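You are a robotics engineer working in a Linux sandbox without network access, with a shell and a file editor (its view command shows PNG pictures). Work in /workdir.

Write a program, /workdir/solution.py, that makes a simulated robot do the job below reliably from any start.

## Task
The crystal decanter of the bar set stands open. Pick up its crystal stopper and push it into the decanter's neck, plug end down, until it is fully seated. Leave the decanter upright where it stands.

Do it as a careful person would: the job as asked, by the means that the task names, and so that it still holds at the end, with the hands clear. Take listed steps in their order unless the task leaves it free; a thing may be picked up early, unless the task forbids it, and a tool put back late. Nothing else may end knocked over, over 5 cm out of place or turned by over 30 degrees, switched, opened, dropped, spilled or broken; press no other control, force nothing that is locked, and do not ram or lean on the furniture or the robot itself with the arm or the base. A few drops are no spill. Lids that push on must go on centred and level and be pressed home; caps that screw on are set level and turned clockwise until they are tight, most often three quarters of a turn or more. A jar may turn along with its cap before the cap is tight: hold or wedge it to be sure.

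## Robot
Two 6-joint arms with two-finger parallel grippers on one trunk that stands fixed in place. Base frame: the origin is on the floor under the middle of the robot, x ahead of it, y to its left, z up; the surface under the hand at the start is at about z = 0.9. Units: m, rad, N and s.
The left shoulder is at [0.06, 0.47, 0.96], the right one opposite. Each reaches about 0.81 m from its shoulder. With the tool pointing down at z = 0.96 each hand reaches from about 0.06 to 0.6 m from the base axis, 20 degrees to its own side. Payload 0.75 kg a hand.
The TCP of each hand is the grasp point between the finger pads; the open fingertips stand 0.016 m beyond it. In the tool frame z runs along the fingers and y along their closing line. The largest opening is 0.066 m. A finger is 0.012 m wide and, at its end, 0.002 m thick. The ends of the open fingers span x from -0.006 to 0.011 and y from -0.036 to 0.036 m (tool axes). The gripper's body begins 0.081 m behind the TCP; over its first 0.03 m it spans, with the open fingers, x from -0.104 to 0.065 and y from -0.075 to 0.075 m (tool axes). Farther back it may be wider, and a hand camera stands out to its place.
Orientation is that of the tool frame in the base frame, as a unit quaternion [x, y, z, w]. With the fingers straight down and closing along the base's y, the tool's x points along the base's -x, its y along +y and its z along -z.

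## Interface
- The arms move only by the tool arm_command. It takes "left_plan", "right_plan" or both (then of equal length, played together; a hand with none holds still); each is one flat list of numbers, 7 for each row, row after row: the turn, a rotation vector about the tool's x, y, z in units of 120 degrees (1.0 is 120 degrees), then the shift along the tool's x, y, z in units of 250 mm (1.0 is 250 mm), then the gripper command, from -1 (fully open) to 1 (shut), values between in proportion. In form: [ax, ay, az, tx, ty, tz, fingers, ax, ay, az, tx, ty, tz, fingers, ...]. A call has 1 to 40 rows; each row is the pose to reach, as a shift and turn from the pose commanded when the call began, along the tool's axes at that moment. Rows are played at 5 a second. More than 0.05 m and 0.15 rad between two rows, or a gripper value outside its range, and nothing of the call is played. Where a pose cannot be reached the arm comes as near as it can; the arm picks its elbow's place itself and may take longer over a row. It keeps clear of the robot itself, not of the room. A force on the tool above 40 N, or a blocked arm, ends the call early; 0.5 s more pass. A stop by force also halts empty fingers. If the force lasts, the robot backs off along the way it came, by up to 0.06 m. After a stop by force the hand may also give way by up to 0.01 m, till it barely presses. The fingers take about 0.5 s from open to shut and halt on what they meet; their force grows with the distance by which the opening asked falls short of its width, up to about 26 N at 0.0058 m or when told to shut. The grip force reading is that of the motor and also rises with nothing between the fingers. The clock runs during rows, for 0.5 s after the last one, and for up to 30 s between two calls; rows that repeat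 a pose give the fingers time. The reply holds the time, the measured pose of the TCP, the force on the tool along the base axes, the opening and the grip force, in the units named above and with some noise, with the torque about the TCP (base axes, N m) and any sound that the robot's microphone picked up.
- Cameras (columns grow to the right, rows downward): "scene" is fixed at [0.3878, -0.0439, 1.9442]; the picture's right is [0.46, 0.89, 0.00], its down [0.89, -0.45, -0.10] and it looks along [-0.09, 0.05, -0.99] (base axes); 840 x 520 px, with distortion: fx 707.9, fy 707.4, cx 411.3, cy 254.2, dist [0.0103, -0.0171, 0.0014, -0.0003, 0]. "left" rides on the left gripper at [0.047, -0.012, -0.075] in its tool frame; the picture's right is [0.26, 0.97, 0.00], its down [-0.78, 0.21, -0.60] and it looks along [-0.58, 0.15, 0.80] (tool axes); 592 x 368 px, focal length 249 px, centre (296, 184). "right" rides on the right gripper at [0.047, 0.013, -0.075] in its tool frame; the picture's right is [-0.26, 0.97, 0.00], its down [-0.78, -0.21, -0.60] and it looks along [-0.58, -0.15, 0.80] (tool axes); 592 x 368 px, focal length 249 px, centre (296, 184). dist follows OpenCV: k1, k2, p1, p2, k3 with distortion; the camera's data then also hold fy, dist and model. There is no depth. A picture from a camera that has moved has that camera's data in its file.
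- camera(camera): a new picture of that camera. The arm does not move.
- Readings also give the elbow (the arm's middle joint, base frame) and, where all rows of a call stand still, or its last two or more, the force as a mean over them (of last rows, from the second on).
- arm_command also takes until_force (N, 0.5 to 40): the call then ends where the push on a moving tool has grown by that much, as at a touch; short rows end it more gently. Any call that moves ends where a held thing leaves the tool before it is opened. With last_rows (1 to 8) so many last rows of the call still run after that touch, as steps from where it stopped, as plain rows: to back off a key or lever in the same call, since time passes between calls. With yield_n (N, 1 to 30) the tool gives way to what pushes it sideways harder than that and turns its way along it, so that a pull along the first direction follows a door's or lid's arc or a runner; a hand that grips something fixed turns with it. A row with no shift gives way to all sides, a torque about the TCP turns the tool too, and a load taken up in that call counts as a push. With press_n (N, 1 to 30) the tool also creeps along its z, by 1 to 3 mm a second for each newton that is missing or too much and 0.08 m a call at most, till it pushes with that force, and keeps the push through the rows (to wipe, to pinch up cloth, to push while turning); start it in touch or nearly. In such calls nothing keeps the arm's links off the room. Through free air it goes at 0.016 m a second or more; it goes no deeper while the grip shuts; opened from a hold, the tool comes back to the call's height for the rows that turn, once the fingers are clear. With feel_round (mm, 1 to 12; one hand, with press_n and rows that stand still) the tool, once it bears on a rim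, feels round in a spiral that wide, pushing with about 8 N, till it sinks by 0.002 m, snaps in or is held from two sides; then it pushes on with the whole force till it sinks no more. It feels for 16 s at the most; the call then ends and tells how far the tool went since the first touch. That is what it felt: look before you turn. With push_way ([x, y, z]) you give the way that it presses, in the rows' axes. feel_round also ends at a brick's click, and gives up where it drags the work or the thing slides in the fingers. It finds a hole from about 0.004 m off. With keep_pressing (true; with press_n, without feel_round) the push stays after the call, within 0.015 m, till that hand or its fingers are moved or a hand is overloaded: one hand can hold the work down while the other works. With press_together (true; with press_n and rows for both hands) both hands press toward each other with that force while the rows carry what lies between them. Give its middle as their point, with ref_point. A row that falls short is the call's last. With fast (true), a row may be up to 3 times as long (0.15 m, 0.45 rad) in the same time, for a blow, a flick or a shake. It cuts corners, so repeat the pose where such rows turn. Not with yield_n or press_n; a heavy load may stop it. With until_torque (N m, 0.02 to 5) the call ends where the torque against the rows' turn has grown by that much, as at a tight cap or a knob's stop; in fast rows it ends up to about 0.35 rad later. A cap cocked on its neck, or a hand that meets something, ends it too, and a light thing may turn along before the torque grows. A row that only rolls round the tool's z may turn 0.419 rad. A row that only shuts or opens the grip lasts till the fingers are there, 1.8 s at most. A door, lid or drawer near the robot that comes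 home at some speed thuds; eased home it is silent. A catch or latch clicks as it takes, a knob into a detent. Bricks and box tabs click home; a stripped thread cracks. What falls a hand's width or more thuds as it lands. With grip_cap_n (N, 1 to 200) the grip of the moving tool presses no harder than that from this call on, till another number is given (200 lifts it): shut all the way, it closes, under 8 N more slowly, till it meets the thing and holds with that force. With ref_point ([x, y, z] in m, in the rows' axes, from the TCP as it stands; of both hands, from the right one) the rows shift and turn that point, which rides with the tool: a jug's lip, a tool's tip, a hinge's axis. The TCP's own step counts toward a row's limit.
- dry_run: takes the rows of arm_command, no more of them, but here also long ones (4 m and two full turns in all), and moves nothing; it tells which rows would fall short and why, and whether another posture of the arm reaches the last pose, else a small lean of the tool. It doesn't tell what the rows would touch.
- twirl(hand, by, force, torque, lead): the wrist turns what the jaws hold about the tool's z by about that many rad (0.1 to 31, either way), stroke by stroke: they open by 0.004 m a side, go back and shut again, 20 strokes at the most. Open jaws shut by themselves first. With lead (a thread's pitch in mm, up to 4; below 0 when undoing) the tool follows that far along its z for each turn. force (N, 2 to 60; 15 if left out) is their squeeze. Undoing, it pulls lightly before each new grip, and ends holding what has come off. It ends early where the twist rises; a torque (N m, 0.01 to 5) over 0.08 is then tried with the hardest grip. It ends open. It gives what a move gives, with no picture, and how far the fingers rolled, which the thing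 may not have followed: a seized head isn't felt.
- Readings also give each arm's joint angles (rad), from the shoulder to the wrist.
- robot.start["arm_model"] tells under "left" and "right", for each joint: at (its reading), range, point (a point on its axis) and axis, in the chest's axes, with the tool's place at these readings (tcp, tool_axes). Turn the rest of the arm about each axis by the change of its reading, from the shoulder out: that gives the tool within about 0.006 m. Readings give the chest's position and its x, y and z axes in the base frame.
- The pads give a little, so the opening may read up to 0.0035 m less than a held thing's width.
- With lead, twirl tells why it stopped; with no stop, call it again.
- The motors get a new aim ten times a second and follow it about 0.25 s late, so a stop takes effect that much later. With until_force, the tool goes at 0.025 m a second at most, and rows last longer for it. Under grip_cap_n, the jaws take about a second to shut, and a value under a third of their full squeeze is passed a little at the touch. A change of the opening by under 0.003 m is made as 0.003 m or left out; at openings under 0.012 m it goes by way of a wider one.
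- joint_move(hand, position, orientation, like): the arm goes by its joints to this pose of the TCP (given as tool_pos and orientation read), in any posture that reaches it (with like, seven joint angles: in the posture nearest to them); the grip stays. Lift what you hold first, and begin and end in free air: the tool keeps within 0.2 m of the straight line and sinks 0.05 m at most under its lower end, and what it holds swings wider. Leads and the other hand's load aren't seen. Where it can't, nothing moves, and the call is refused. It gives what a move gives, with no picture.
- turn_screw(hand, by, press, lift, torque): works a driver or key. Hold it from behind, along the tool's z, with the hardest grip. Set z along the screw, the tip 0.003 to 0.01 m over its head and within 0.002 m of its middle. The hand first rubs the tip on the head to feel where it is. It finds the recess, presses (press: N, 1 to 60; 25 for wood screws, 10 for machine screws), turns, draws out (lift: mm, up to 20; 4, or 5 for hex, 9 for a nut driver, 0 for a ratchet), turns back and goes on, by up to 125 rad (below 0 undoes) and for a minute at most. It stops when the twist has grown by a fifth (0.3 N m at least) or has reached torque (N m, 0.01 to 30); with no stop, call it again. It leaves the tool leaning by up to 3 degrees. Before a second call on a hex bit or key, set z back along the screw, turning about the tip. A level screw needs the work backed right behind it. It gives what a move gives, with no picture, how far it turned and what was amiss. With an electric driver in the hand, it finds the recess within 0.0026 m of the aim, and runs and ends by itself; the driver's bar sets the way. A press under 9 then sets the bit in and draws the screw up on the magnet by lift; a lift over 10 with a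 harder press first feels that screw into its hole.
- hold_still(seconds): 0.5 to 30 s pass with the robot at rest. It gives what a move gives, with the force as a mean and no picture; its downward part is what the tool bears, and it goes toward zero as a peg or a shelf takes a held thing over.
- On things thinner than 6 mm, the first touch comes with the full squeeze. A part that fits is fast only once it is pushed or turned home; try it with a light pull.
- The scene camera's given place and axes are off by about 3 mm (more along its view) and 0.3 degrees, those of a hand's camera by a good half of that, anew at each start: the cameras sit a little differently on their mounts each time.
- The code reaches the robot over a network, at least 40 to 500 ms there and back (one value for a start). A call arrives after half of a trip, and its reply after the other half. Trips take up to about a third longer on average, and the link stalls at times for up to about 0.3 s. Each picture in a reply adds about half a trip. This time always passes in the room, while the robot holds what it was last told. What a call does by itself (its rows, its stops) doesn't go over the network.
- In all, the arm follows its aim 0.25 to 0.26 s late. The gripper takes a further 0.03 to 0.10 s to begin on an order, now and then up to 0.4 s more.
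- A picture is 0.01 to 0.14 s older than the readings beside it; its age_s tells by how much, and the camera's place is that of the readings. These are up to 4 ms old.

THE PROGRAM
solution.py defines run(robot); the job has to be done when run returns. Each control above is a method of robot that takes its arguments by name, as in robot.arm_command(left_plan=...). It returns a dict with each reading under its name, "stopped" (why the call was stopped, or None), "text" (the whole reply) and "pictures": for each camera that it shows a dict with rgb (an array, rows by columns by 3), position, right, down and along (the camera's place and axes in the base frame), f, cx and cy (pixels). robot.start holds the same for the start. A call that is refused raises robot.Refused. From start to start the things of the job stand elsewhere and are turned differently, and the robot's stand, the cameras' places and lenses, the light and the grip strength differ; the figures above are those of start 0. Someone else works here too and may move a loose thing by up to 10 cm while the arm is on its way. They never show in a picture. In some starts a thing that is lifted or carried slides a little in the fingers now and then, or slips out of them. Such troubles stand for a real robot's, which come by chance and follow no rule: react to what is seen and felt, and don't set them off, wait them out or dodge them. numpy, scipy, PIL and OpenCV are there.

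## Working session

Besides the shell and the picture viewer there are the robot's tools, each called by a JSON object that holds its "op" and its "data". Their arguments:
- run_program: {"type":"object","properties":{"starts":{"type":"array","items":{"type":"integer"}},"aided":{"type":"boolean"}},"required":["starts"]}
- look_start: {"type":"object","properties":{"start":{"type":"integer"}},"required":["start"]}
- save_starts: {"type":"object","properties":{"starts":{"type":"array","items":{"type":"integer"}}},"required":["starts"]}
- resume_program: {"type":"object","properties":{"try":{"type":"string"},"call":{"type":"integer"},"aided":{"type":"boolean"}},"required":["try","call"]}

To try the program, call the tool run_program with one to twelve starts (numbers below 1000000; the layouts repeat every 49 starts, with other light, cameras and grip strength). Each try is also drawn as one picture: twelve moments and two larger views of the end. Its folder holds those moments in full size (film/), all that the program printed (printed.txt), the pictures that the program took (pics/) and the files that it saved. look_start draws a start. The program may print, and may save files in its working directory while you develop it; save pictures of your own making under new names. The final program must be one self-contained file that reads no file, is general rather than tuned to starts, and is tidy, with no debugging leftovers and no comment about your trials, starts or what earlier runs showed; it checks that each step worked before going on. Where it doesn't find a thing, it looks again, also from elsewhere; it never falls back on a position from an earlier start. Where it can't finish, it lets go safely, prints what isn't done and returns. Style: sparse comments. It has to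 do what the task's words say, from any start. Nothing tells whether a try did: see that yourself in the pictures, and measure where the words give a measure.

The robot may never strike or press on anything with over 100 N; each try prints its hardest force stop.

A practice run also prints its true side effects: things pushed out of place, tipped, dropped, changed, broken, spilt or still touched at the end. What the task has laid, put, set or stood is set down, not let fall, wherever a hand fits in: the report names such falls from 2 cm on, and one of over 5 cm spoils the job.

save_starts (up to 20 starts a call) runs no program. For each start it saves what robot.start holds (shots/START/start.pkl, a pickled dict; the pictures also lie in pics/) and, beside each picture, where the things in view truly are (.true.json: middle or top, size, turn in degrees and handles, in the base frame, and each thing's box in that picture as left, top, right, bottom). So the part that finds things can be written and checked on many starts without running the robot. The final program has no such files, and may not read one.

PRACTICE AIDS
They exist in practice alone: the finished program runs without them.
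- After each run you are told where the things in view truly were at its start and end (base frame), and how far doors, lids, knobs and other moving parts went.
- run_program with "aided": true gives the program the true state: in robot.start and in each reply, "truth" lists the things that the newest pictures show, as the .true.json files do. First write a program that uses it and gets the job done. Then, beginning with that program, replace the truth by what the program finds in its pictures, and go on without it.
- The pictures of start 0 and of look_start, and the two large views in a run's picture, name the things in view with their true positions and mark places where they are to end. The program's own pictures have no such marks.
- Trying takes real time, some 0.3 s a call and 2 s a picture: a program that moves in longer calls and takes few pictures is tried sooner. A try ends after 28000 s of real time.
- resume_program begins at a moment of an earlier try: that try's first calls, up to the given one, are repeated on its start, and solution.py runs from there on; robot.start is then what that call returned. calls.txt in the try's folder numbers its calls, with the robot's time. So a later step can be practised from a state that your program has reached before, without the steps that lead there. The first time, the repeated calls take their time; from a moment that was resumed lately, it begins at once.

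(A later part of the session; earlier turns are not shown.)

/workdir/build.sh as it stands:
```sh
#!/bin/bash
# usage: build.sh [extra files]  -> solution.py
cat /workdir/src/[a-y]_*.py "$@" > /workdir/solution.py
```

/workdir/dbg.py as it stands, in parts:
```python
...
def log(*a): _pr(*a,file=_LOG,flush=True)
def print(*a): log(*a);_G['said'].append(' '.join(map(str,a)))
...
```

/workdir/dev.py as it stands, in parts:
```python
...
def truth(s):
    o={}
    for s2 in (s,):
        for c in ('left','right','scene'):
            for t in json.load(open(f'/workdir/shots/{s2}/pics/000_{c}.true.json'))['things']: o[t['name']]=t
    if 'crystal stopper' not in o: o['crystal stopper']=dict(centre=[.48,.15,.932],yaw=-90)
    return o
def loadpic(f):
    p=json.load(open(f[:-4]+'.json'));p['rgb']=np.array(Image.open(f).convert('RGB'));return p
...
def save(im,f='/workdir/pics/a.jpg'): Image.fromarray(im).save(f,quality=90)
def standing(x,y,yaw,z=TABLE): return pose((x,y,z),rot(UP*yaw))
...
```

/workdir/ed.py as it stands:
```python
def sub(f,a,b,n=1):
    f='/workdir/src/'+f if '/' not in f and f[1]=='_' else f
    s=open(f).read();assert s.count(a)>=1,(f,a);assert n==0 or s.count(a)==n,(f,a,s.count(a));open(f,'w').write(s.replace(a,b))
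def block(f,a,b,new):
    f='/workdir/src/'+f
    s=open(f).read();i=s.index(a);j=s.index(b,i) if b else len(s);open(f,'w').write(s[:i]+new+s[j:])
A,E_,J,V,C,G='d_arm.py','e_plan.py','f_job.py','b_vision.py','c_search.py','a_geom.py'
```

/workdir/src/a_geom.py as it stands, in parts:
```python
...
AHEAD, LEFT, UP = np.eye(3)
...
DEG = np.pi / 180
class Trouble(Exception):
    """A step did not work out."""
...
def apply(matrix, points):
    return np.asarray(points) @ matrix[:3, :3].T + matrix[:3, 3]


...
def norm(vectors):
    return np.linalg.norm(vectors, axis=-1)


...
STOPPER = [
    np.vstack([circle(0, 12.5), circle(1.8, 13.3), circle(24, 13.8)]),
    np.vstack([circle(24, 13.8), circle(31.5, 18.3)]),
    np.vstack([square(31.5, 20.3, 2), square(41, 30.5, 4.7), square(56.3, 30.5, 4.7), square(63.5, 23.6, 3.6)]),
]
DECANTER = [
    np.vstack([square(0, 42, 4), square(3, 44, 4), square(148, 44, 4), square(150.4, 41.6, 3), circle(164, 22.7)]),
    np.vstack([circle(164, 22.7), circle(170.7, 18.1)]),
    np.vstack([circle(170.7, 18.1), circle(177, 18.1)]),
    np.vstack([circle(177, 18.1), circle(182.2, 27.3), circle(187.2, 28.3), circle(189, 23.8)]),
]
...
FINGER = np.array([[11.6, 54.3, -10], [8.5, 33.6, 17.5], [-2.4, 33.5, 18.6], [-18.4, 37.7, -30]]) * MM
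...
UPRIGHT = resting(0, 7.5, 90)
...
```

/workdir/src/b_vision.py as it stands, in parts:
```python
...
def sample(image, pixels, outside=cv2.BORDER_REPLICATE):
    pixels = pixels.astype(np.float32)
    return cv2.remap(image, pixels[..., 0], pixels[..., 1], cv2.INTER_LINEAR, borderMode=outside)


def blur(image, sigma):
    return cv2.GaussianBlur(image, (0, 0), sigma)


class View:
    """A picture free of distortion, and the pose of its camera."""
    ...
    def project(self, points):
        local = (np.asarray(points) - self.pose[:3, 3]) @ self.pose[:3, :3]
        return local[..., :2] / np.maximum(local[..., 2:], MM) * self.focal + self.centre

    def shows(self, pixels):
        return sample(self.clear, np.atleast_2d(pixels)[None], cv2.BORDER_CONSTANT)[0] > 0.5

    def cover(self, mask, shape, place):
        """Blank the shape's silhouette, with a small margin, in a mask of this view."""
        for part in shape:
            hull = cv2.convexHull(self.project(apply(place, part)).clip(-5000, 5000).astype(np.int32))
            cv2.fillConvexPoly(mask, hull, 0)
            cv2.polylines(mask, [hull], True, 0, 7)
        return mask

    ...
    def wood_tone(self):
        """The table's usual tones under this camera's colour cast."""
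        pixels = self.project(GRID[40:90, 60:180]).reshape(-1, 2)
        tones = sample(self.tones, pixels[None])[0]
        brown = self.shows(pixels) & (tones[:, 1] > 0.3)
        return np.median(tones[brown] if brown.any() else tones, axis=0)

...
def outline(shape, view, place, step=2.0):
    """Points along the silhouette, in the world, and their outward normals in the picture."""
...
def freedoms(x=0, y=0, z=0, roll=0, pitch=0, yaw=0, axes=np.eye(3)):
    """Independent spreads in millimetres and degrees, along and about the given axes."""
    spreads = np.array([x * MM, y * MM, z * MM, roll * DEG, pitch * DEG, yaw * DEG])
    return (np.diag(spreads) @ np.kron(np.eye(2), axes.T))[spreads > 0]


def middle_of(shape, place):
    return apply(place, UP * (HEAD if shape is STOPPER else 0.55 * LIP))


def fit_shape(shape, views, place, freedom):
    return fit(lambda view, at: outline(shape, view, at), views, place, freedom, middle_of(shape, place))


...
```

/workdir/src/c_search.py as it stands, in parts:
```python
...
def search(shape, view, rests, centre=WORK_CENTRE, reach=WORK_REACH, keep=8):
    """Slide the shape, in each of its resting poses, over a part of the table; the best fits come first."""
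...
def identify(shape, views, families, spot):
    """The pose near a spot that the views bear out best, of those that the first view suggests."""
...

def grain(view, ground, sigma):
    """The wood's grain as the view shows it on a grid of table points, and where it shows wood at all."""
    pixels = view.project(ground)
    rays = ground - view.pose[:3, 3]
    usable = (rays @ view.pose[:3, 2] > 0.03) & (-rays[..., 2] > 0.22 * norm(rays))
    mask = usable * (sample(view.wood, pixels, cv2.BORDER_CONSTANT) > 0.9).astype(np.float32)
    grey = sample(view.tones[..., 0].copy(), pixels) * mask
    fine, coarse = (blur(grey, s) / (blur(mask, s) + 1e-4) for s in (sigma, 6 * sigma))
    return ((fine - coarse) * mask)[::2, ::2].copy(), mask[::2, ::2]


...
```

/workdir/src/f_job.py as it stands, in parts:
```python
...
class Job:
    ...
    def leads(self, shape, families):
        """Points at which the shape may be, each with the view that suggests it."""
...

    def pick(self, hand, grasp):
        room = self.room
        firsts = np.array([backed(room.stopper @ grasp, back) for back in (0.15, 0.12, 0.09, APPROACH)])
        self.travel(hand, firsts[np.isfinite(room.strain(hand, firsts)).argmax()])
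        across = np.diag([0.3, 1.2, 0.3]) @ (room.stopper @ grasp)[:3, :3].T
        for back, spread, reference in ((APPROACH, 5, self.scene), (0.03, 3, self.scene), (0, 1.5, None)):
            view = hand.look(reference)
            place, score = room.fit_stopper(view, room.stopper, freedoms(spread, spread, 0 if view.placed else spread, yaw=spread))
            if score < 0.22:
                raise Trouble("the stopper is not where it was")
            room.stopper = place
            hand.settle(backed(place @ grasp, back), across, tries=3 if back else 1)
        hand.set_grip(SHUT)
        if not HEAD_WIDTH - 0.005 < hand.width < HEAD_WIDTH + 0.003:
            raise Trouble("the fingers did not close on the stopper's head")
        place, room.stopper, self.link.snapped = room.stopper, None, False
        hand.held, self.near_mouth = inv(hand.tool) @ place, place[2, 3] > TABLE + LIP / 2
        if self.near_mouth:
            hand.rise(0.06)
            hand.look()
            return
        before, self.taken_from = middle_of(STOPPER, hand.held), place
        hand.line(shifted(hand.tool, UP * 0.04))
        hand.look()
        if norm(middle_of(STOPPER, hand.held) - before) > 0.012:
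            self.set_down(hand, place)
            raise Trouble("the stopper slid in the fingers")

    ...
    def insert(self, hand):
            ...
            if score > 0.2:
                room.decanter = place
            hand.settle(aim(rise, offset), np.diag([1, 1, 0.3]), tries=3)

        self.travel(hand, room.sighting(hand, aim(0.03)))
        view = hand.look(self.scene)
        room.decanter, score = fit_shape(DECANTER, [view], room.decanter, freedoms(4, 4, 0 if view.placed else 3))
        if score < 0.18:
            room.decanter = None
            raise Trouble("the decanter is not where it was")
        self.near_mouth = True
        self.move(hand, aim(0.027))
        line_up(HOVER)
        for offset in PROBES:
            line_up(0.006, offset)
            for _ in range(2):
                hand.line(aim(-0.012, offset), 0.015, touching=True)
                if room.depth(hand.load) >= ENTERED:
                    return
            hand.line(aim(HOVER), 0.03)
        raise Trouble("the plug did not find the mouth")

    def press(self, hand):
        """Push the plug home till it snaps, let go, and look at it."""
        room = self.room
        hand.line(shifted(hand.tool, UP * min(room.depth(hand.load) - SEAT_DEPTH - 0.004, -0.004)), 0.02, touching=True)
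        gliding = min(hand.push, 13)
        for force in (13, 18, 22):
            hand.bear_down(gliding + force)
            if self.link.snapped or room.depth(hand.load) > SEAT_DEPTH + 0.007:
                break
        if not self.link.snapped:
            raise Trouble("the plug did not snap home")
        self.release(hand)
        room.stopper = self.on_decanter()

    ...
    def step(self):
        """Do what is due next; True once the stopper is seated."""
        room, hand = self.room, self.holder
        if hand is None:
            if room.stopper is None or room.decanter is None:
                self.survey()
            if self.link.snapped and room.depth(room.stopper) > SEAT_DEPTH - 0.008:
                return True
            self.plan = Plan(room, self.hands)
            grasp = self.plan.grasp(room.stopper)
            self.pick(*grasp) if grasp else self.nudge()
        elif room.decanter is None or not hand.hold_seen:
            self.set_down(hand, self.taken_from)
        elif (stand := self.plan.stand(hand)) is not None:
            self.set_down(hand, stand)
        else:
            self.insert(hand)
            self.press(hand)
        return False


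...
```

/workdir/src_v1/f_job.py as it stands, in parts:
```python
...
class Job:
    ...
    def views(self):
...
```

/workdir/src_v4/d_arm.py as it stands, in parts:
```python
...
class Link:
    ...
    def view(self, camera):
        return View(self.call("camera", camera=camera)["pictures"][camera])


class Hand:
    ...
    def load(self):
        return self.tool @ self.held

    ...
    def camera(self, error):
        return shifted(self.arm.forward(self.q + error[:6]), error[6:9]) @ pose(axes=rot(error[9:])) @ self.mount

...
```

```bash
cd /workdir && sed -n '/== insert/,/forced/p' runs/033_start46/log.txt | grep -v -e tile | cut -c1-190; cat ins.py
```

```text
== insert t 45.5 call 19 left
    TRUE sto [0.338, 0.028, 1.152] y-57.0 t15 dec [0.286, -0.071, 0.994] y53.0 t0
  look left placed [-0.6 -0.5  0.1 -0.1  0.  -0. ] held 0.37 d [ 0.1  0.1 -0.2] [ 0.   0.1 -0.4] at [ 332.9   40.2 1124. ]
  fit insert D 0.39 [284.6 -69.9 900. ] d [-0.2 -1.5  0.   0.   0.   0. ]
    TRUE sto [0.288, -0.077, 1.146] y-69.0 t0 dec [0.286, -0.071, 0.994] y53.0 t0
  look left - [0. 0. 0. 0. 0. 0.] held 0.38 d [-0.2 -0.4  0.8] [-0.3 -0.1  0.8] at [ 287.   -72.5 1116.1]
  fit line_up D 0.17 [285.7 -68.7 900. ] d [1.1 1.2 0.  0.  0.  0. ]
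  settle 3 [-0.8  1.3 -1.2  0.  -0.3 -0.1]
    TRUE sto [0.287, -0.073, 1.132] y-69.0 t1 dec [0.286, -0.071, 0.994] y53.0 t0
  look left - [0. 0. 0. 0. 0. 0.] held 0.37 d [-0.1 -0.   0.2] [-0.  -0.   0.1] at [ 285.9  -69.6 1102.4]
  fit line_up D 0.29 [287.2 -69.5 900. ] d [2.5 0.4 0.  0.  0.  0. ]
  settle 1 [ 0.8  0.5  0.8  0.2 -0.1  0.2]
    call 29 t 61.5 [0.2914, -0.0666, 1.1411] [10.4, -16.8, 11.1] 0.0604 
    call 30 t 63.5 [0.2907, -0.066, 1.1411] [0.2, -1.2, 3.3] 0.0604 
    TRUE sto [0.287, -0.071, 1.138] y-69.0 t1 dec [0.286, -0.071, 0.994] y53.0 t0
  look left - [0. 0. 0. 0. 0. 0.] held 0.35 d [ 0.1 -0.  -0.1] [ 0.  -0.1  0. ] at [ 285.7  -67.2 1109.1]
  fit line_up D 0.23 [286.8 -69.3 900. ] d [-0.3  0.2  0.   0.   0.   0. ]
  settle 1 [-2.2  0.1 -2.3  0.1 -0.5  0. ]
    call 34 t 69.0 [0.2906, -0.067, 1.1409] [9.1, -17.5, 12.6] 0.0604 
    call 35 t 71.0 [0.2902, -0.0663, 1.1408] [-3.0, 6.8, 2.0] 0.0604 
    TRUE sto [0.288, -0.072, 1.131] y-69.0 t1 dec [0.286, -0.071, 0.994] y53.0 t0
  look left - [0. 0. 0. 0. 0. 0.] held 0.36 d [ 0.2  0.1 -0.1] [ 0.  -1.2  0. ] at [ 286.9  -68.6 1101.5]
  fit line_up D 0.32 [286.7 -69.3 900. ] d [-0.2 -0.   0.   0.   0.   0. ]
  settle 1 [-0.4 -0.4 -1.2 -0.1  0.2 -0.2]
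    call 39 t 76.2 [0.2932, -0.0684, 1.1415] [6.9, -15.9, 13.5] 0.0604 
    call 40 t 78.1 [0.2936, -0.0685, 1.1414] [2.9, -7.3, 14.4] 0.0604 
    TRUE sto [0.286, -0.074, 1.13] y-69.0 t0 dec [0.286, -0.071, 0.994] y53.0 t0
  look left - [0. 0. 0. 0. 0. 0.] held 0.35 d [-0.1 -0.   0.1] [-0.1  0.5 -0.1] at [ 285.5  -69.8 1100.3]
  fit line_up D 0.31 [286.7 -69.4 900. ] d [ 0.1 -0.1  0.   0.   0.   0. ]
  settle 3 [ 1.9  0.8  2.4 -0.1  0.5 -0. ]
    call 46 t 85.3 [0.2876, -0.0663, 1.1288] [11.1, -21.3, 6.7] 0.0604 
Trouble: forced drop.
== insert t 127.1 call 70 right
    TRUE sto [0.336, -0.175, 1.145] y-44.0 t25 dec [0.286, -0.071, 0.994] y53.0 t0
  look right NOT PLACED [0. 0. 0. 0. 0. 0.] held 0.37 d [-0.1  0.1 -0.2] [0.6 0.5 0.4] at [ 325.4 -180.1 1121.1]
  fit insert D 0.30 [285.5 -66.5 904.7] d [0.9 1.9 4.7 0.  0.  0. ]
    TRUE sto [0.29, -0.069, 1.15] y-30.0 t1 dec [0.286, -0.071, 0.994] y53.0 t0
  look right - [0. 0. 0. 0. 0. 0.] held 0.32 d [ 0.2 -0.2 -0.2] [-0.  -0.5  0.4] at [ 287.8  -65.5 1121.7]
  fit line_up D 0.33 [282.7 -68.2 904.7] d [-2.8 -1.8  0.   0.   0.   0. ]
  settle 3 [-0.8  1.3 -0.1  0.  -0.3  0.3]
    TRUE sto [0.284, -0.07, 1.135] y-30.0 t0 dec [0.286, -0.071, 0.994] y53.0 t0
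  look right - [0. 0. 0. 0. 0. 0.] held 0.36 d [-0.1  0.1  0.3] [0.3 0.2 0. ] at [ 282.   -66.8 1106.1]
  fit line_up D 0.32 [282.3 -69.8 904.7] d [-0.4 -1.6  0.   0.   0.   0. ]
  settle 2 [-0.7  0.   0.5 -0.1  0.   0.1]
    call 81 t 143.6 [0.2823, -0.0805, 1.1341] [5.6, 12.4, 10.4] 0.0608 
    call 82 t 145.4 [0.2826, -0.0806, 1.1341] [4.5, 7.5, 15.1] 0.0608 
    TRUE sto [0.283, -0.076, 1.135] y-29.0 t0 dec [0.286, -0.071, 0.994] y53.0 t0
  look right - [0. 0. 0. 0. 0. 0.] held 0.34 d [-0.   0.  -0.1] [ 0.2  0.  -0. ] at [ 280.9  -72.8 1106.1]
  fit line_up D 0.34 [282.2 -69.7 904.7] d [-0.   0.1  0.   0.   0.   0. ]
  settle 3 [ 1.7 -0.3  0.8  0.3  0.4 -0.1]
    call 88 t 153.0 [0.2841, -0.0779, 1.1215] [7.2, 16.3, 6.7] 0.0608 
== press t 153.0 call 88 right
    call 89 t 154.5 [0.2847, -0.0773, 1.1132] [7.6, 13.0, 9.5] 0.0608 
    call 90 t 157.1 [0.2833, -0.0796, 1.112] [-6.5, -9.3, -9.5] 0.0606 heard: snap | stopped in row 10 (right hand): the force on the tool changed by as much as was asked; the commanded pose
    call 91 t 158.7 [0.2833, -0.0796, 1.1123] [-3.5, -6.6, -4.8] 0.066 
    call 92 t 160.1 [0.2837, -0.0797, 1.1172] [-7.7, -11.0, -9.2] 0.066 
    call 93 t 161.7 [0.2837, -0.0796, 1.1358] [-0.7, -2.5, -9.5] 0.066 
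    call 94 t 163.2 [0.2851, -0.0778, 1.1559] [-6.3, -11.8, -11.9] 0.066 
    call 95 t 164.8 [0.2766, -0.0937, 1.178] [0.1, 1.5, -9.2] 0.066 
== on_decanter t 164.8 call 95
    call 96 t 166.8 [0.228, -0.1813, 1.228] [1.2, 0.3, -9.7] 0.066 
    TRUE sto [0.286, -0.071, 1.099] y-29.0 t0 dec [0.286, -0.071, 0.994] y53.0 t0
  look right placed [-0.  -0.8 -0.2  0.  -0.  -0.3]
  on_decanter 0.41 gl 1.00 depth 21.7 lean 0.0 [ 282.4  -70.1 1072.    -0.     0.    61.2]
The stopper is seated.
import sys,glob,re,pickle,numpy as np
np.set_printoptions(precision=1,suppress=True)
num=lambda s:np.array([float(x) for x in re.findall(r'-?\d+\.?\d*',s)])
for d in sorted(sum([glob.glob('runs/%s_start*'%a) for a in sys.argv[1:]],[])):
    T=open(d+'/log.txt').read()
    for b in re.findall(r'== insert.*?(?=\n==|\Z)',T,re.S):
        L=b.split('\n');F=[l for l in L if 'fit insert' in l];S=[l for l in L if l.startswith('  settle')];C=[l for l in L if l.startswith('    call')];TR=[l for l in L if 'TRUE' in l]
        if len(F)<3 or not C: continue
        t=re.findall(r'\[.*?\]',TR[-1]) if TR else []
        H=[l for l in L if 'held' in l and 'look' in l]
        e=''
        if len(t)==2:
            tr=(num(t[0])-num(t[1]))[:2]*1000;me=(num(re.findall(r'\[.*?\]',H[-1])[-1])-num(re.findall(r'\[.*?\]',F[-1])[0]))[:2];e='err %s'%(me-tr)
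        print(d[5:],L[0].split()[-1],' '.join(f.split()[3]+str(num(re.findall(r'\[.*?\]',f)[1])[:2]) for f in F),e,num(S[-1])[1:4],'FEEL' if 'since' in b else '')
```

```bash
cd /workdir && ls runs/033_start44/film | head -20 && cat > x8.py <<'E'
from ed import *
sub(C,'''def grain(view, ground, sigma):''','''def uncovered(shape, place, view, before):
    """How much more of the shape's silhouette is plain wood now than in an earlier view of a fixed camera."""
    inside = view.cover(np.ones_like(view.clear), shape, place) == 0
    now, then = ((np.abs(blur(each.tones, 1)[..., 1] - before.wood_tone[1]) < 0.6) & (blur(each.busy, 2) < 0.1)
                 for each in (view, before))
    return (now & ~then)[inside].sum() / max(inside.sum(), 1)


def grain(view, ground, sigma):''')
E
python x8.py; cat > t18.py <<'E'
from dev import *
import os
R=[];S=[]
for d in sorted(glob.glob('runs/03*_start*')):
    s=int(d.split('start')[1]);T=truth(s)
    if 'crystal decanter' not in T: continue
    c=T['crystal decanter'];D=standing(*c['centre'][:2],c['yaw']*DEG)
    c=T['crystal stopper'];P=standing(*c['centre'][:2],c['yaw']*DEG)
    p=loadpic(d+'/pics/000_scene.png');V=[]
    for f in sorted(glob.glob(d+'/film/*'))[:12]:
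        im=np.array(Image.open(f).convert('RGB'))
        if im.shape==p['rgb'].shape: V.append(View(dict(p,rgb=im)))
    F=[View(loadpic(f)) for f in sorted(glob.glob(d+'/pics/*scene.png'))[1:]]
    if len(V)>2: R.append([s,max(uncovered(DECANTER,D,v,V[-1]) for v in V[1:-1]),uncovered(STOPPER,P,V[-1],V[0])])
    # the decanter's patch moved by 2, 4, 8 cm in the real picture
    v=F[0];row=[s,max([uncovered(DECANTER,D,w,v) for w in F[1:]]+[0])]
    for by in (.02,.04,.08):
        m=v.cover(np.ones_like(v.clear),DECANTER,D)==0
        sh=lambda a,b:np.roll(a,np.rint(v.project(D[:3,3]+LEFT*b)-v.project(D[:3,3])).astype(int)[::-1],(0,1))
        im=v.rgb.copy();im[m]=sh(v.rgb,-.125)[m];im[sh(m,by)]=sh(v.rgb,by)[sh(m,by)]
        w=copy.copy(v);w.__dict__={k:x for k,x in v.__dict__.items() if k in('focal','centre','pose','clear')};w.rgb=im
        row.append(uncovered(DECANTER,D,w,v))
    S.append(row)
for r in (R,S): print(len(r),np.percentile(r,[0,5,50,95,100],axis=0) if r else '')
E
python t18.py
```

```text
00_0s.png
01_11s.png
02_40s.png
03_56s.png
04_74s.png
05_87s.png
06_106s.png
07_122s.png
08_145s.png
09_164s.png
10_196s.png
11_217s.pngTraceback (most recent call last):
  File "/workdir/t18.py", line 9, in <module>
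    p=loadpic(d+'/pics/000_scene.png');V=[]
  File "/workdir/dev.py", line 15, in loadpic
    p=json.load(open(f[:-4]+'.json'));p['rgb']=np.array(Image.open(f).convert('RGB'));return p
                ~~~~^^^^^^^^^^^^^^^^
FileNotFoundError: [Errno 2] No such file or directory: 'runs/030_start31/pics/000_scene.json'
```

```bash
cd /workdir && sed -i "s|p=loadpic(d+'/pics/000_scene.png');V=\[\]|if not os.path.exists(d+'/pics/000_scene.json'): continue\n    p=loadpic(d+'/pics/000_scene.png');V=[]|" t18.py && python t18.py
```

```text
0 
26 [[ 2.    0.    0.    0.01  0.01]
 [11.75  0.    0.09  0.17  0.32]
 [40.5   0.    0.15  0.32  0.61]
 [47.75  0.01  0.18  0.36  0.66]
 [48.    0.01  0.22  0.41  0.66]]
```

```bash
cd /workdir && cat > t19.py <<'E'
from dev import *
R=[]
for d in sorted(glob.glob('runs/03[123]_start*')):
    s=int(d.split('start')[1]);T=truth(s)
    if 'crystal decanter' not in T: continue
    c=T['crystal decanter'];D=standing(*c['centre'][:2],c['yaw']*DEG)
    p=loadpic(d+'/pics/000_scene.png');V=[]
    for f in sorted(glob.glob(d+'/film/*'))[:12]:
        im=Image.open(f).convert('RGB');sz=im.size
        V.append(View(dict(p,rgb=np.array(im.resize(p['rgb'].shape[1::-1],Image.BICUBIC)))))
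    u=[uncovered(DECANTER,D,v,V[1]) for v in V[2:]]
    R.append([s,max(u),np.argmax(u)+2])
print(sz,p['rgb'].shape);R=np.array(R);print(R[np.argsort(-R[:,1])][:8])
E
python t19.py
```

```text
(640, 400) (520, 840, 3)
[[48.    0.05  5.  ]
 [45.    0.04  2.  ]
 [37.    0.02  5.  ]
 [34.    0.02  8.  ]
 [32.    0.02  2.  ]
 [41.    0.02  6.  ]
 [31.    0.02  5.  ]
 [26.    0.02  2.  ]]
```

```bash
cd /workdir && cat > x9.py <<'E'
from ed import *
sub(J,'''    def pick(self, hand, grasp):''','''    def watch(self):
        """Notice if someone has moved the decanter."""
        room = self.room
        if room.decanter is not None and uncovered(DECANTER, room.decanter, self.link.view("scene"), self.scene) > 0.1:
            room.decanter = None
            raise Trouble("the decanter has been moved")

    def pick(self, hand, grasp):''')
sub(J,'''        across = np.diag([0.3, 1.2, 0.3])''','''        self.watch()
        across = np.diag([0.3, 1.2, 0.3])''')
sub(J,'''        room, hand = self.room, self.holder
        if hand is None:
''','''        room, hand = self.room, self.holder
        self.watch()
        if hand is None:
''')
sub(J,'''        raise Trouble("the plug did not find the mouth")''','''        room.decanter = None
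        raise Trouble("the plug did not find the mouth")''')
sub(J,'''        if not self.link.snapped:
            raise Trouble''','''        if not self.link.snapped:
            room.decanter = None
            raise Trouble''')
E
python x9.py; ./build.sh dbg.py; awk 'length>120' src/*.py | wc -l
```

```text
8
```

{"op": "run_program", "data": {"starts": [50,51,52,53,54,55,56,57,58,59,60,61], "aided": true}}

```text
start 50: the program ran to its end; ended at 78 s after 40 calls; force stops 0; side effects: none; picture: runs/034_start50/film.png
truly, at the start (base frame, m): crystal decanter middle [0.37, -0.059, 0.994], turned 14.0 degrees; sticky notes middle [0.585, 0.355, 0.905], turned -108.0 degrees; felt buffing block middle [0.625, 0.465, 0.916], turned -15.0 degrees; crystal stopper middle [0.43, 0.15, 0.932], turned -90.0 degrees
truly, at the end (base frame, m): crystal decanter middle [0.37, -0.059, 0.994], turned 14.0 degrees; crystal stopper middle [0.37, -0.059, 1.099], turned -61.0 degrees; sticky notes middle [0.585, 0.355, 0.905], turned -108.0 degrees
truly, parts that move: tablet lid turns from 0 (shut) to 126 (open) degrees: 126.5 at the start, 126.5 to 126.5 on the way, 126.5 at the end
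sur; picL; insL; v; preL; on_; The stopper is seated. | ([0.37, -0.059, 1.099], 0)

start 51: the program ran to its end; ended at 118 s after 66 calls; force stops 0; side effects: none; picture: runs/034_start51/film.png
truly, at the start (base frame, m): crystal decanter middle [0.48, -0.137, 0.994], turned -29.0 degrees; crystal stopper middle [0.48, 0.2, 0.932], turned -90.0 degrees; sticky notes middle [0.635, 0.405, 0.905], turned -108.0 degrees
truly, at the end (base frame, m): crystal decanter middle [0.48, -0.137, 0.994], turned -29.0 degrees; crystal stopper middle [0.48, -0.137, 1.099], turned -145.0 degrees
truly, parts that move: tablet lid turns from 0 (shut) to 126 (open) degrees: 126.5 at the start, 126.5 to 126.5 on the way, 126.5 at the end
sur; picL; setL; picR; insR; v; preR; on_; The stopper is seated. | ([0.48, -0.137, 1.099], 0)

start 52: the program ran to its end; ended at 91 s after 44 calls; force stops 0; side effects: none; picture: runs/034_start52/film.png
truly, at the start (base frame, m): crystal decanter middle [0.503, 0.041, 0.994], turned 45.0 degrees; crystal stopper middle [0.48, 0.2, 0.932], turned -90.0 degrees
truly, at the end (base frame, m): crystal decanter middle [0.503, 0.041, 0.994], turned 45.0 degrees
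truly, parts that move: tablet lid turns from 0 (shut) to 126 (open) degrees: 126.5 at the start, 126.5 to 126.5 on the way, 126.5 at the end
sur; picL; insL; v; preL; on_; The stopper is seated. | ([0.503, 0.041, 1.099], 0)

start 53: the program ran to its end; ended at 88 s after 43 calls; force stops 0; side effects: none; picture: runs/034_start53/film.png
truly, at the start (base frame, m): crystal decanter middle [0.324, -0.061, 0.994], turned -90.0 degrees; sticky notes middle [0.535, 0.355, 0.905], turned -108.0 degrees; felt buffing block middle [0.575, 0.465, 0.916], turned -15.0 degrees; crystal stopper middle [0.38, 0.15, 0.932], turned -90.0 degrees; granite tooling slab middle [0.605, 0.675, 0.92], turned -90.0 degrees; cut glass tumbler middle [0.628, -0.274, 0.958], turned -69.0 degrees; stoneware mug middle [0.632, 0.243, 0.955], turned -90.0 degrees
truly, at the end (base frame, m): crystal decanter middle [0.324, -0.061, 0.994], turned -90.0 degrees; sticky notes middle [0.535, 0.355, 0.905], turned -108.0 degrees; felt buffing block middle [0.575, 0.465, 0.916], turned -15.0 degrees; crystal stopper middle [0.324, -0.061, 1.099], turned -64.0 degrees
truly, parts that move: tablet lid turns from 0 (shut) to 126 (open) degrees: 126.5 at the start, 126.5 to 126.5 on the way, 126.5 at the end
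sur; picL; insL; v; preL; on_; The stopper is seated. | ([0.324, -0.061, 1.099], 0)

start 54: the program ran to its end; ended at 90 s after 45 calls; force stops 0; side effects: none; picture: runs/034_start54/film.png
truly, at the start (base frame, m): crystal decanter middle [0.302, -0.056, 0.994], turned 144.0 degrees; sticky notes middle [0.535, 0.405, 0.905], turned -108.0 degrees; crystal stopper middle [0.38, 0.2, 0.932], turned -90.0 degrees; felt buffing block middle [0.575, 0.515, 0.916], turned -15.0 degrees; stoneware mug middle [0.632, 0.293, 0.955], turned -90.0 degrees
truly, at the end (base frame, m): crystal decanter middle [0.302, -0.056, 0.994], turned 144.0 degrees; sticky notes middle [0.535, 0.405, 0.905], turned -108.0 degrees; felt buffing block middle [0.575, 0.515, 0.916], turned -15.0 degrees; crystal stopper middle [0.302, -0.056, 1.099], turned -154.0 degrees
truly, parts that move: tablet lid turns from 0 (shut) to 126 (open) degrees: 126.5 at the start, 126.5 to 126.5 on the way, 126.5 at the end
sur; picL; insL; v; preL; on_; The stopper is seated. | ([0.302, -0.056, 1.099], 0)

start 55: the program ran to its end; ended at 89 s after 42 calls; force stops 0; side effects: none; picture: runs/034_start55/film.png
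truly, at the start (base frame, m): crystal decanter middle [0.331, -0.024, 0.994], turned -173.0 degrees; sticky notes middle [0.535, 0.355, 0.905], turned -108.0 degrees; felt buffing block middle [0.575, 0.465, 0.916], turned -15.0 degrees; crystal stopper middle [0.38, 0.15, 0.932], turned -90.0 degrees; granite tooling slab middle [0.605, 0.675, 0.92], turned -90.0 degrees; stoneware mug middle [0.632, 0.243, 0.955], turned -90.0 degrees
truly, at the end (base frame, m): crystal decanter middle [0.331, -0.024, 0.994], turned -173.0 degrees; sticky notes middle [0.535, 0.355, 0.905], turned -108.0 degrees; felt buffing block middle [0.575, 0.465, 0.916], turned -15.0 degrees
truly, parts that move: tablet lid turns from 0 (shut) to 126 (open) degrees: 126.5 at the start, 126.5 to 126.5 on the way, 126.5 at the end
sur; picL; insL; v; preL; on_; The stopper is seated. | ([0.331, -0.024, 1.099], 0)

start 56: the program ran to its end; ended at 144 s after 71 calls; force stops 0; side effects: none; picture: runs/034_start56/film.png
truly, at the start (base frame, m): crystal decanter middle [0.409, -0.085, 0.994], turned -173.0 degrees; sticky notes middle [0.535, 0.405, 0.905], turned -108.0 degrees; crystal stopper middle [0.38, 0.2, 0.932], turned -90.0 degrees; felt buffing block middle [0.575, 0.515, 0.916], turned -15.0 degrees; stoneware mug middle [0.632, 0.293, 0.955], turned -90.0 degrees
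truly, at the end (base frame, m): crystal decanter middle [0.409, -0.085, 0.994], turned -173.0 degrees; sticky notes middle [0.535, 0.405, 0.905], turned -108.0 degrees; crystal stopper middle [0.409, -0.085, 1.099], turned -130.0 degrees; felt buffing block middle [0.575, 0.515, 0.916], turned -15.0 degrees
truly, parts that move: tablet lid turns from 0 (shut) to 126 (open) degrees: 126.5 at the start, 126.5 to 126.5 on the way, 126.5 at the end
sur; picL; setL; picR; insR; v; preR; on_; The stopper is seated. | ([0.409, -0.085, 1.099], 0)

start 57: the program ran to its end; ended at 97 s after 42 calls; force stops 0; side effects: none; picture: runs/034_start57/film.png
truly, at the start (base frame, m): crystal decanter middle [0.468, 0.046, 0.994], turned -91.0 degrees; crystal stopper middle [0.43, 0.15, 0.932], turned -90.0 degrees; sticky notes middle [0.585, 0.355, 0.905], turned -108.0 degrees
truly, at the end (base frame, m): crystal decanter middle [0.468, 0.046, 0.994], turned -92.0 degrees; sticky notes middle [0.585, 0.355, 0.905], turned -108.0 degrees; felt buffing block middle [0.625, 0.465, 0.916], turned -15.0 degrees
truly, parts that move: tablet lid turns from 0 (shut) to 126 (open) degrees: 126.5 at the start, 126.5 to 126.5 on the way, 126.5 at the end
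sur; picL; insL; v; preL; on_; The stopper is seated. | ([0.468, 0.046, 1.099], 0)

start 58: the program ran to its end; ended at 134 s after 60 calls; force stops 0; side effects: none; picture: runs/034_start58/film.png
truly, at the start (base frame, m): crystal decanter middle [0.399, 0.011, 0.994], turned 180.0 degrees; crystal stopper middle [0.43, 0.1, 0.932], turned -90.0 degrees; sticky notes middle [0.585, 0.305, 0.905], turned -108.0 degrees
truly, at the end (base frame, m): crystal decanter middle [0.399, 0.011, 0.994], turned 180.0 degrees
truly, parts that move: tablet lid turns from 0 (shut) to 126 (open) degrees: 126.5 at the start, 126.5 to 126.5 on the way, 126.5 at the end
sur; picL; insL; v; preL; on_; The stopper is seated. | ([0.399, 0.011, 1.099], 0)

start 59: the program ran to its end; ended at 116 s after 52 calls; force stops 0; side effects: none; picture: runs/034_start59/film.png
truly, at the start (base frame, m): crystal decanter middle [0.378, -0.076, 0.994], turned 175.0 degrees; crystal stopper middle [0.43, 0.1, 0.932], turned -90.0 degrees; felt buffing block middle [0.625, 0.415, 0.916], turned -15.0 degrees; sticky notes middle [0.585, 0.305, 0.905], turned -108.0 degrees
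truly, at the end (base frame, m): crystal decanter middle [0.378, -0.076, 0.994], turned 175.0 degrees; crystal stopper middle [0.378, -0.076, 1.099], turned -59.0 degrees
truly, parts that move: tablet lid turns from 0 (shut) to 126 (open) degrees: 126.5 at the start, 126.5 to 126.5 on the way, 126.5 at the end
sur; picL; insL; v; v; v; preL; on_; The stopper is seated. | ([0.378, -0.076, 1.099], 0)

start 60: the program ran to its end; ended at 131 s after 71 calls; force stops 0; side effects: none; picture: runs/034_start60/film.png
truly, at the start (base frame, m): crystal decanter middle [0.446, -0.086, 0.994], turned 24.0 degrees; crystal stopper middle [0.48, 0.2, 0.932], turned -90.0 degrees
truly, at the end (base frame, m): crystal decanter middle [0.446, -0.086, 0.994], turned 24.0 degrees; crystal stopper middle [0.446, -0.086, 1.099], turned -135.0 degrees
truly, parts that move: tablet lid turns from 0 (shut) to 126 (open) degrees: 126.5 at the start, 126.5 to 126.5 on the way, 126.5 at the end
sur; picL; setL; picR; insR; v; preR; on_; The stopper is seated. | ([0.446, -0.086, 1.099], 0)

start 61: the program ran to its end; ended at 98 s after 47 calls; force stops 0; side effects: none; picture: runs/034_start61/film.png
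truly, at the start (base frame, m): crystal decanter middle [0.422, -0.058, 0.994], turned 88.0 degrees; crystal stopper middle [0.43, 0.15, 0.932], turned -90.0 degrees; sticky notes middle [0.585, 0.355, 0.905], turned -108.0 degrees; felt buffing block middle [0.625, 0.465, 0.916], turned -15.0 degrees
truly, at the end (base frame, m): crystal decanter middle [0.422, -0.058, 0.994], turned 88.0 degrees; sticky notes middle [0.585, 0.355, 0.905], turned -108.0 degrees; felt buffing block middle [0.625, 0.465, 0.916], turned -15.0 degrees; crystal stopper middle [0.422, -0.058, 1.099], turned -53.0 degrees
truly, parts that move: tablet lid turns from 0 (shut) to 126 (open) degrees: 126.5 at the start, 126.5 to 126.5 on the way, 126.5 at the end
sur; picL; insL; v; preL; on_; The stopper is seated. | ([0.422, -0.058, 1.099], 0)
```

```bash
cd /workdir && grep -E "identify|search|^==|NOT" runs/034_start58/log.txt | cut -c1-150; python - <<'E'
import glob,re,numpy as np
T={d:open(d).read() for d in glob.glob('runs/03[234]_start*/log.txt') if '032_start44' not in d}
for name,pat in [('identD',r"identify D .*?\['([\d.]+)'"),('pick',r'fit pick S ([\d.]+)'),('held',r'held ([\d.]+)'),('insert',r'fit insert D ([\d.]+)'),('lineup',r'fit line_up D ([\d.]+)'),('on',r'on_decanter ([\d.]+) gl')]:
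    x=sorted((float(v),d[5:-8]) for d,t in T.items() for v in re.findall(pat,t))
    print(name,len(x),x[:6],np.median([a for a,_ in x]))
x=sorted((max(map(float,re.findall(r"'([\d.]+)'",l))),d[5:-8]) for d,t in T.items() for l in t.split('\n') if 'identify S' in l);print('identS',x[:8])
E
```

```text
== survey t None call 0
  search 1.5s [('0.28', [398.0, 11.0], 0), ('0.28', [398.0, 11.0], 0), ('0.22', [398.0, 22.0], 0), ('0.19', [399.0, 62.0], 0)]
  identify D [ 398.1   10.9 1004. ] ['0.23'] [ 398.8   10.7 1004. ] 0
  search 1.8s [('0.17', [606.0, -189.0], 0), ('0.17', [601.0, -177.0], 0), ('0.17', [600.0, -181.0], 0), ('0.17', [519.0, -59.0], 0)]
  look right NOT PLACED [0. 0. 0. 0. 0. 0.]
  look right NOT PLACED [0. 0. 0. 0. 0. 0.]
  look right NOT PLACED [0. 0. 0. 0. 0. 0.]
  look right NOT PLACED [0. 0. 0. 0. 0. 0.]
  look right NOT PLACED [0. 0. 0. 0. 0. 0.]
  look right NOT PLACED [0. 0. 0. 0. 0. 0.]
  search 3.3s [('0.34', [399.0, 9.0], 0), ('0.20', [606.0, 397.0], 0), ('0.19', [609.0, 314.0], 0), ('0.18', [589.0, 259.0], 0)]
  identify D [ 398.6    9.  1004. ] ['0.36'] [ 398.8    9.3 1004. ] 0
  search 2.7s [('0.38', [429.0, 99.0], 0), ('0.28', [432.0, 108.0], 180), ('0.22', [714.0, 25.0], 0), ('0.20', [707.0, 64.0], 66)]
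  identify S [429.3  99.1 948.7] ['0.41', '0.16', '0.18', '0.17', '0.18'] [429.5  98.5 948.7] 0
== pick t 67.1 call 26 left (array([ 0. ,  0. , 48.7]), 135)
== insert t 88.8 call 38 left
== press t 109.8 call 49 left
== on_decanter t 125.1 call 56
identD 41 [(0.23, '033_start44'), (0.23, '034_start56'), (0.23, '034_start58'), (0.24, '033_start44'), (0.27, '034_start57'), (0.28, '032_start41')] 0.32
pick 156 [(0.25, '033_start46'), (0.28, '033_start46'), (0.31, '033_start45'), (0.33, '032_start41'), (0.34, '032_start31'), (0.35, '032_start31')] 0.42
held 170 [(0.27, '033_start48'), (0.27, '034_start60'), (0.29, '033_start48'), (0.3, '034_start53'), (0.3, '034_start56'), (0.3, '034_start59')] 0.38
insert 33 [(0.3, '033_start46'), (0.31, '033_start45'), (0.32, '032_start48'), (0.32, '033_start45'), (0.33, '033_start44'), (0.33, '033_start44')] 0.39
lineup 75 [(0.11, '034_start61'), (0.16, '034_start51'), (0.16, '034_start52'), (0.16, '034_start57'), (0.17, '033_start46'), (0.17, '034_start53')] 0.3
on 33 [(0.29, '032_start43'), (0.29, '034_start59'), (0.29, '034_start60'), (0.31, '033_start47'), (0.32, '033_start47'), (0.33, '032_start46')] 0.37
identS [(0.31, '032_start41'), (0.36, '032_start45'), (0.36, '032_start7'), (0.36, '033_start45'), (0.37, '032_start41'), (0.38, '032_start46'), (0.38, '032_start7'), (0.38, '033_start46')]
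```

```bash
cd /workdir && cat > t20.py <<'E'
from dev import *
import sys
R=[]
D=[d for d in sorted(glob.glob('runs/03[24]_start*'))][int(sys.argv[1])::2]
for d in D:
    s=int(d.split('start')[1]);L=open(d+'/log.txt').read()
    c=[float(x) for x in re.search(r'dec \[(.*?)\]',L).group(1).split(',')]
    V=pickle.load(open(d+'/views.pkl','rb'));F=[f for f in sorted(glob.glob(d+'/pics/*.png')) if '/000_' not in f]
    sc=View(loadpic(F[0]));leads=[middle_of(DECANTER,P) for P,x in search(DECANTER,sc,UPRIGHT[::2])]
    V=[w for w in V if w['who']=='inspect' and w['held'] is None]
    for w in (V[:30:2] if s==44 else V[:2]):
        v=View(loadpic(F[w['pic']-1]));v.pose=w['pose']
        for side in (1, -1):
            ends = v.project(apply(w['tool'], (FINGER + LEFT * (w['width'] / 2 - 0.034)) * (1, side, 1)))
            ends[[0, 3]] += 8 * (ends[[0, 3]] - ends[[1, 2]])
            cv2.fillPoly(v.clear, [ends.astype(np.int32)], 0)
        own=[middle_of(DECANTER,P) for P,x in search(DECANTER,v,UPRIGHT[::2])[:3]]
        for spot in leads[:4]+own:
            P,x=identify(DECANTER,[v,sc],[UPRIGHT],spot)
            if P is not None: R.append([s,norm(P[:2,3]-c[:2])*1000,x,*P[:2,3]])
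R=np.array(R);f=R[R[:,1]>15];t=R[R[:,1]<=15]
print(len(f),f[np.argsort(-f[:,2])][:6]);print(len(t),np.percentile(t[:,2],[0,5,25,50]))
E
(OMP_NUM_THREADS=1 timeout 570 python t20.py 0 > o0.txt 2>&1 & OMP_NUM_THREADS=1 timeout 570 python t20.py 1 > o1.txt 2>&1; wait); cat o0.txt o1.txt
```

```text
112 [[ 58.   428.62   0.26   0.67  -0.32]
 [ 58.   426.55   0.25   0.67  -0.32]
 [ 44.   274.47   0.24   0.7   -0.08]
 [ 46.   440.48   0.24   0.73  -0.07]
 [ 44.   332.7    0.23   0.67   0.11]
 [ 50.   391.52   0.22   0.73   0.09]]
75 [0.11 0.13 0.28 0.31]
91 [[ 57.   357.39   0.26   0.65  -0.26]
 [ 57.   355.     0.25   0.65  -0.26]
 [ 45.   419.42   0.24   0.68   0.05]
 [ 59.   668.21   0.24   0.71   0.51]
 [ 45.   421.65   0.23   0.69   0.05]
 [ 59.   515.64   0.21   0.62   0.38]]
49 [0.16 0.26 0.29 0.32]
```

```bash
cd /workdir && python - <<'E'
s=open('t20.py').read()
s=s.replace("R=[]\n",'''R=[]
def feats(view,place):
    pts,nrm=outline(DECANTER,view,place);rim=view.project(pts)
    inside=np.vstack([rim.mean(0)+(rim-rim.mean(0))*share for share in (0.3,0.5,0.7,0.85)]);inside=inside[view.shows(inside)][None]
    out=np.vstack([rim+nrm*k for k in (5,8,11)]);out=out[view.shows(out)][None]
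    if inside.shape[1]<20 or out.shape[1]<20: return [np.nan]*6
    calm=blur(view.busy,2)
    return [sample(view.busy,inside).mean(),(sample(calm,inside)>.15).mean(),view.wood_tone[1]-np.median(sample(view.tones,inside)[...,1]),sample(view.busy,out).mean(),view.shows(rim).mean(),fit_shape(DECANTER,[view],place,freedoms(.1,.1))[1]]
''',1)
s=s.replace("x,*P[:2,3]])","x,*P[:2,3],*feats(v,P),*feats(sc,P)])")
s=s[:s.index("R=np.array(R);f")]+"np.save('feat%s.npy'%sys.argv[1],np.array(R))\n"
open('t21.py','w').write(s)
E
(OMP_NUM_THREADS=1 timeout 570 python t21.py 0 > o0.txt 2>&1 & OMP_NUM_THREADS=1 timeout 570 python t21.py 1 > o1.txt 2>&1; wait); cat o0.txt o1.txt; python - <<'E'
import numpy as np
np.set_printoptions(precision=2,suppress=True,linewidth=200)
R=np.vstack([np.load('feat0.npy'),np.load('feat1.npy')]);f=R[R[:,1]>15];t=R[(R[:,1]<=15)&(R[:,9]>.5)]
print('s d score x y | busy fill grey out seen edge | scene same')
print(f[np.argsort(-f[:,2])][:16]);print(t[np.argsort(t[:,2])][:10]);print(np.nanpercentile(t,[0,5,50,95,100],axis=0))
E
```

```text
s d score x y | busy fill grey out seen edge | scene same
[[ 57.   357.39   0.26   0.65  -0.26   0.62   0.87   0.78   0.33   1.     0.26    nan    nan    nan    nan    nan    nan]
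 [ 58.   428.62   0.26   0.67  -0.32   0.69   0.91   0.39   0.42   1.     0.26    nan    nan    nan    nan    nan    nan]
 [ 57.   355.     0.25   0.65  -0.26   0.62   0.87   0.78   0.35   1.     0.25    nan    nan    nan    nan    nan    nan]
 [ 58.   426.55   0.25   0.67  -0.32   0.7    0.92   0.45   0.41   1.     0.25    nan    nan    nan    nan    nan    nan]
 [ 45.   419.42   0.24   0.68   0.05   0.73   0.96   0.83   0.59   1.     0.26   0.47   0.76   0.67   0.17   1.     0.23]
 [ 44.   274.47   0.24   0.7   -0.08   0.32   0.6    0.66   0.23   0.46   0.3     nan    nan    nan    nan    nan    nan]
 [ 59.   668.21   0.24   0.71   0.51   0.54   0.92   1.     0.58   1.     0.24    nan    nan    nan    nan    nan    nan]
 [ 46.   440.48   0.24   0.73  -0.07   0.57   0.9    0.65   0.53   1.     0.24    nan    nan    nan    nan    nan    nan]
 [ 44.   332.7    0.23   0.67   0.11   0.64   0.78   0.91   0.38   0.47   0.25    nan    nan    nan    nan    nan    nan]
 [ 45.   421.65   0.23   0.69   0.05   0.75   0.96   0.82   0.6    1.     0.24   0.45   0.68   0.66   0.18   1.     0.22]
 [ 50.   391.52   0.22   0.73   0.09   0.69   0.95   0.63   0.43   1.     0.22    nan    nan    nan    nan    nan    nan]
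 [ 44.   228.77   0.22   0.65  -0.06   0.72   0.97   0.39   0.48   1.     0.2    0.     0.     1.32   0.04   0.34   0.17]
 [ 46.   404.52   0.22   0.69  -0.05   0.59   0.91   0.61   0.49   1.     0.22    nan    nan    nan    nan    nan    nan]
 [ 58.   431.11   0.21   0.67  -0.33   0.72   0.91   0.51   0.44   1.     0.21    nan    nan    nan    nan    nan    nan]
 [ 48.   360.45   0.21   0.64  -0.28   0.5    0.83   0.68   0.39   1.     0.21    nan    nan    nan    nan    nan    nan]
 [ 44.   570.44   0.21   0.69   0.39   0.56   0.88   0.87   0.54   1.     0.21    nan    nan    nan    nan    nan    nan]]
[[58.   13.56  0.11  0.39  0.02  0.88  1.    0.26  0.46  0.75  0.22  0.52  0.88  0.68  0.33  1.    0.11]
 [44.    2.85  0.12  0.43 -0.11  0.8   1.    0.19  0.34  1.    0.36  0.55  0.94  0.7   0.02  1.    0.3 ]
 [44.    2.9   0.13  0.43 -0.11  0.8   1.    0.2   0.34  1.    0.36  0.55  0.95  0.7   0.02  1.    0.3 ]
 [44.    3.03  0.13  0.43 -0.11  0.8   1.    0.2   0.35  1.    0.35  0.55  0.94  0.7   0.02  1.    0.3 ]
 [44.    3.08  0.13  0.43 -0.11  0.8   1.    0.2   0.35  1.    0.35  0.55  0.94  0.71  0.02  1.    0.3 ]
 [58.   13.4   0.14  0.4   0.02  0.93  0.99  0.41  0.29  0.84  0.19  0.55  0.89  0.68  0.34  1.    0.09]
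 [44.   10.36  0.15  0.42 -0.11  0.7   0.89  0.41  0.27  1.    0.17  0.6   0.85  0.72  0.22  1.    0.12]
 [61.    2.36  0.16  0.42 -0.06  0.78  0.98  0.51  0.32  0.82  0.21  0.53  0.9   0.67  0.21  1.    0.11]
 [61.    2.41  0.16  0.42 -0.06  0.79  0.98  0.51  0.32  0.82  0.21  0.53  0.9   0.67  0.21  1.    0.11]
 [41.   12.1   0.2   0.47 -0.03  0.77  0.99  0.84  0.3   0.76  0.28  0.53  0.85  0.75  0.19  1.    0.09]]
[[ 2.    0.4   0.11  0.28 -0.2   0.47  0.77  0.19  0.04  0.55  0.17  0.31  0.75  0.57  0.    1.    0.09]
 [ 5.5   0.95  0.15  0.3  -0.16  0.53  0.82  0.27  0.09  0.59  0.26  0.38  0.84  0.63  0.    1.    0.21]
 [50.    4.32  0.31  0.43 -0.06  0.82  0.99  0.51  0.18  0.89  0.31  0.54  0.92  0.71  0.01  1.    0.31]
 [60.   10.03  0.35  0.51  0.05  0.93  1.    0.81  0.39  1.    0.35  0.66  0.98  0.81  0.14  1.    0.38]
 [61.   13.56  0.35  0.51  0.05  0.95  1.    0.88  0.49  1.    0.38  0.79  1.    0.87  0.34  1.    0.41]]
```

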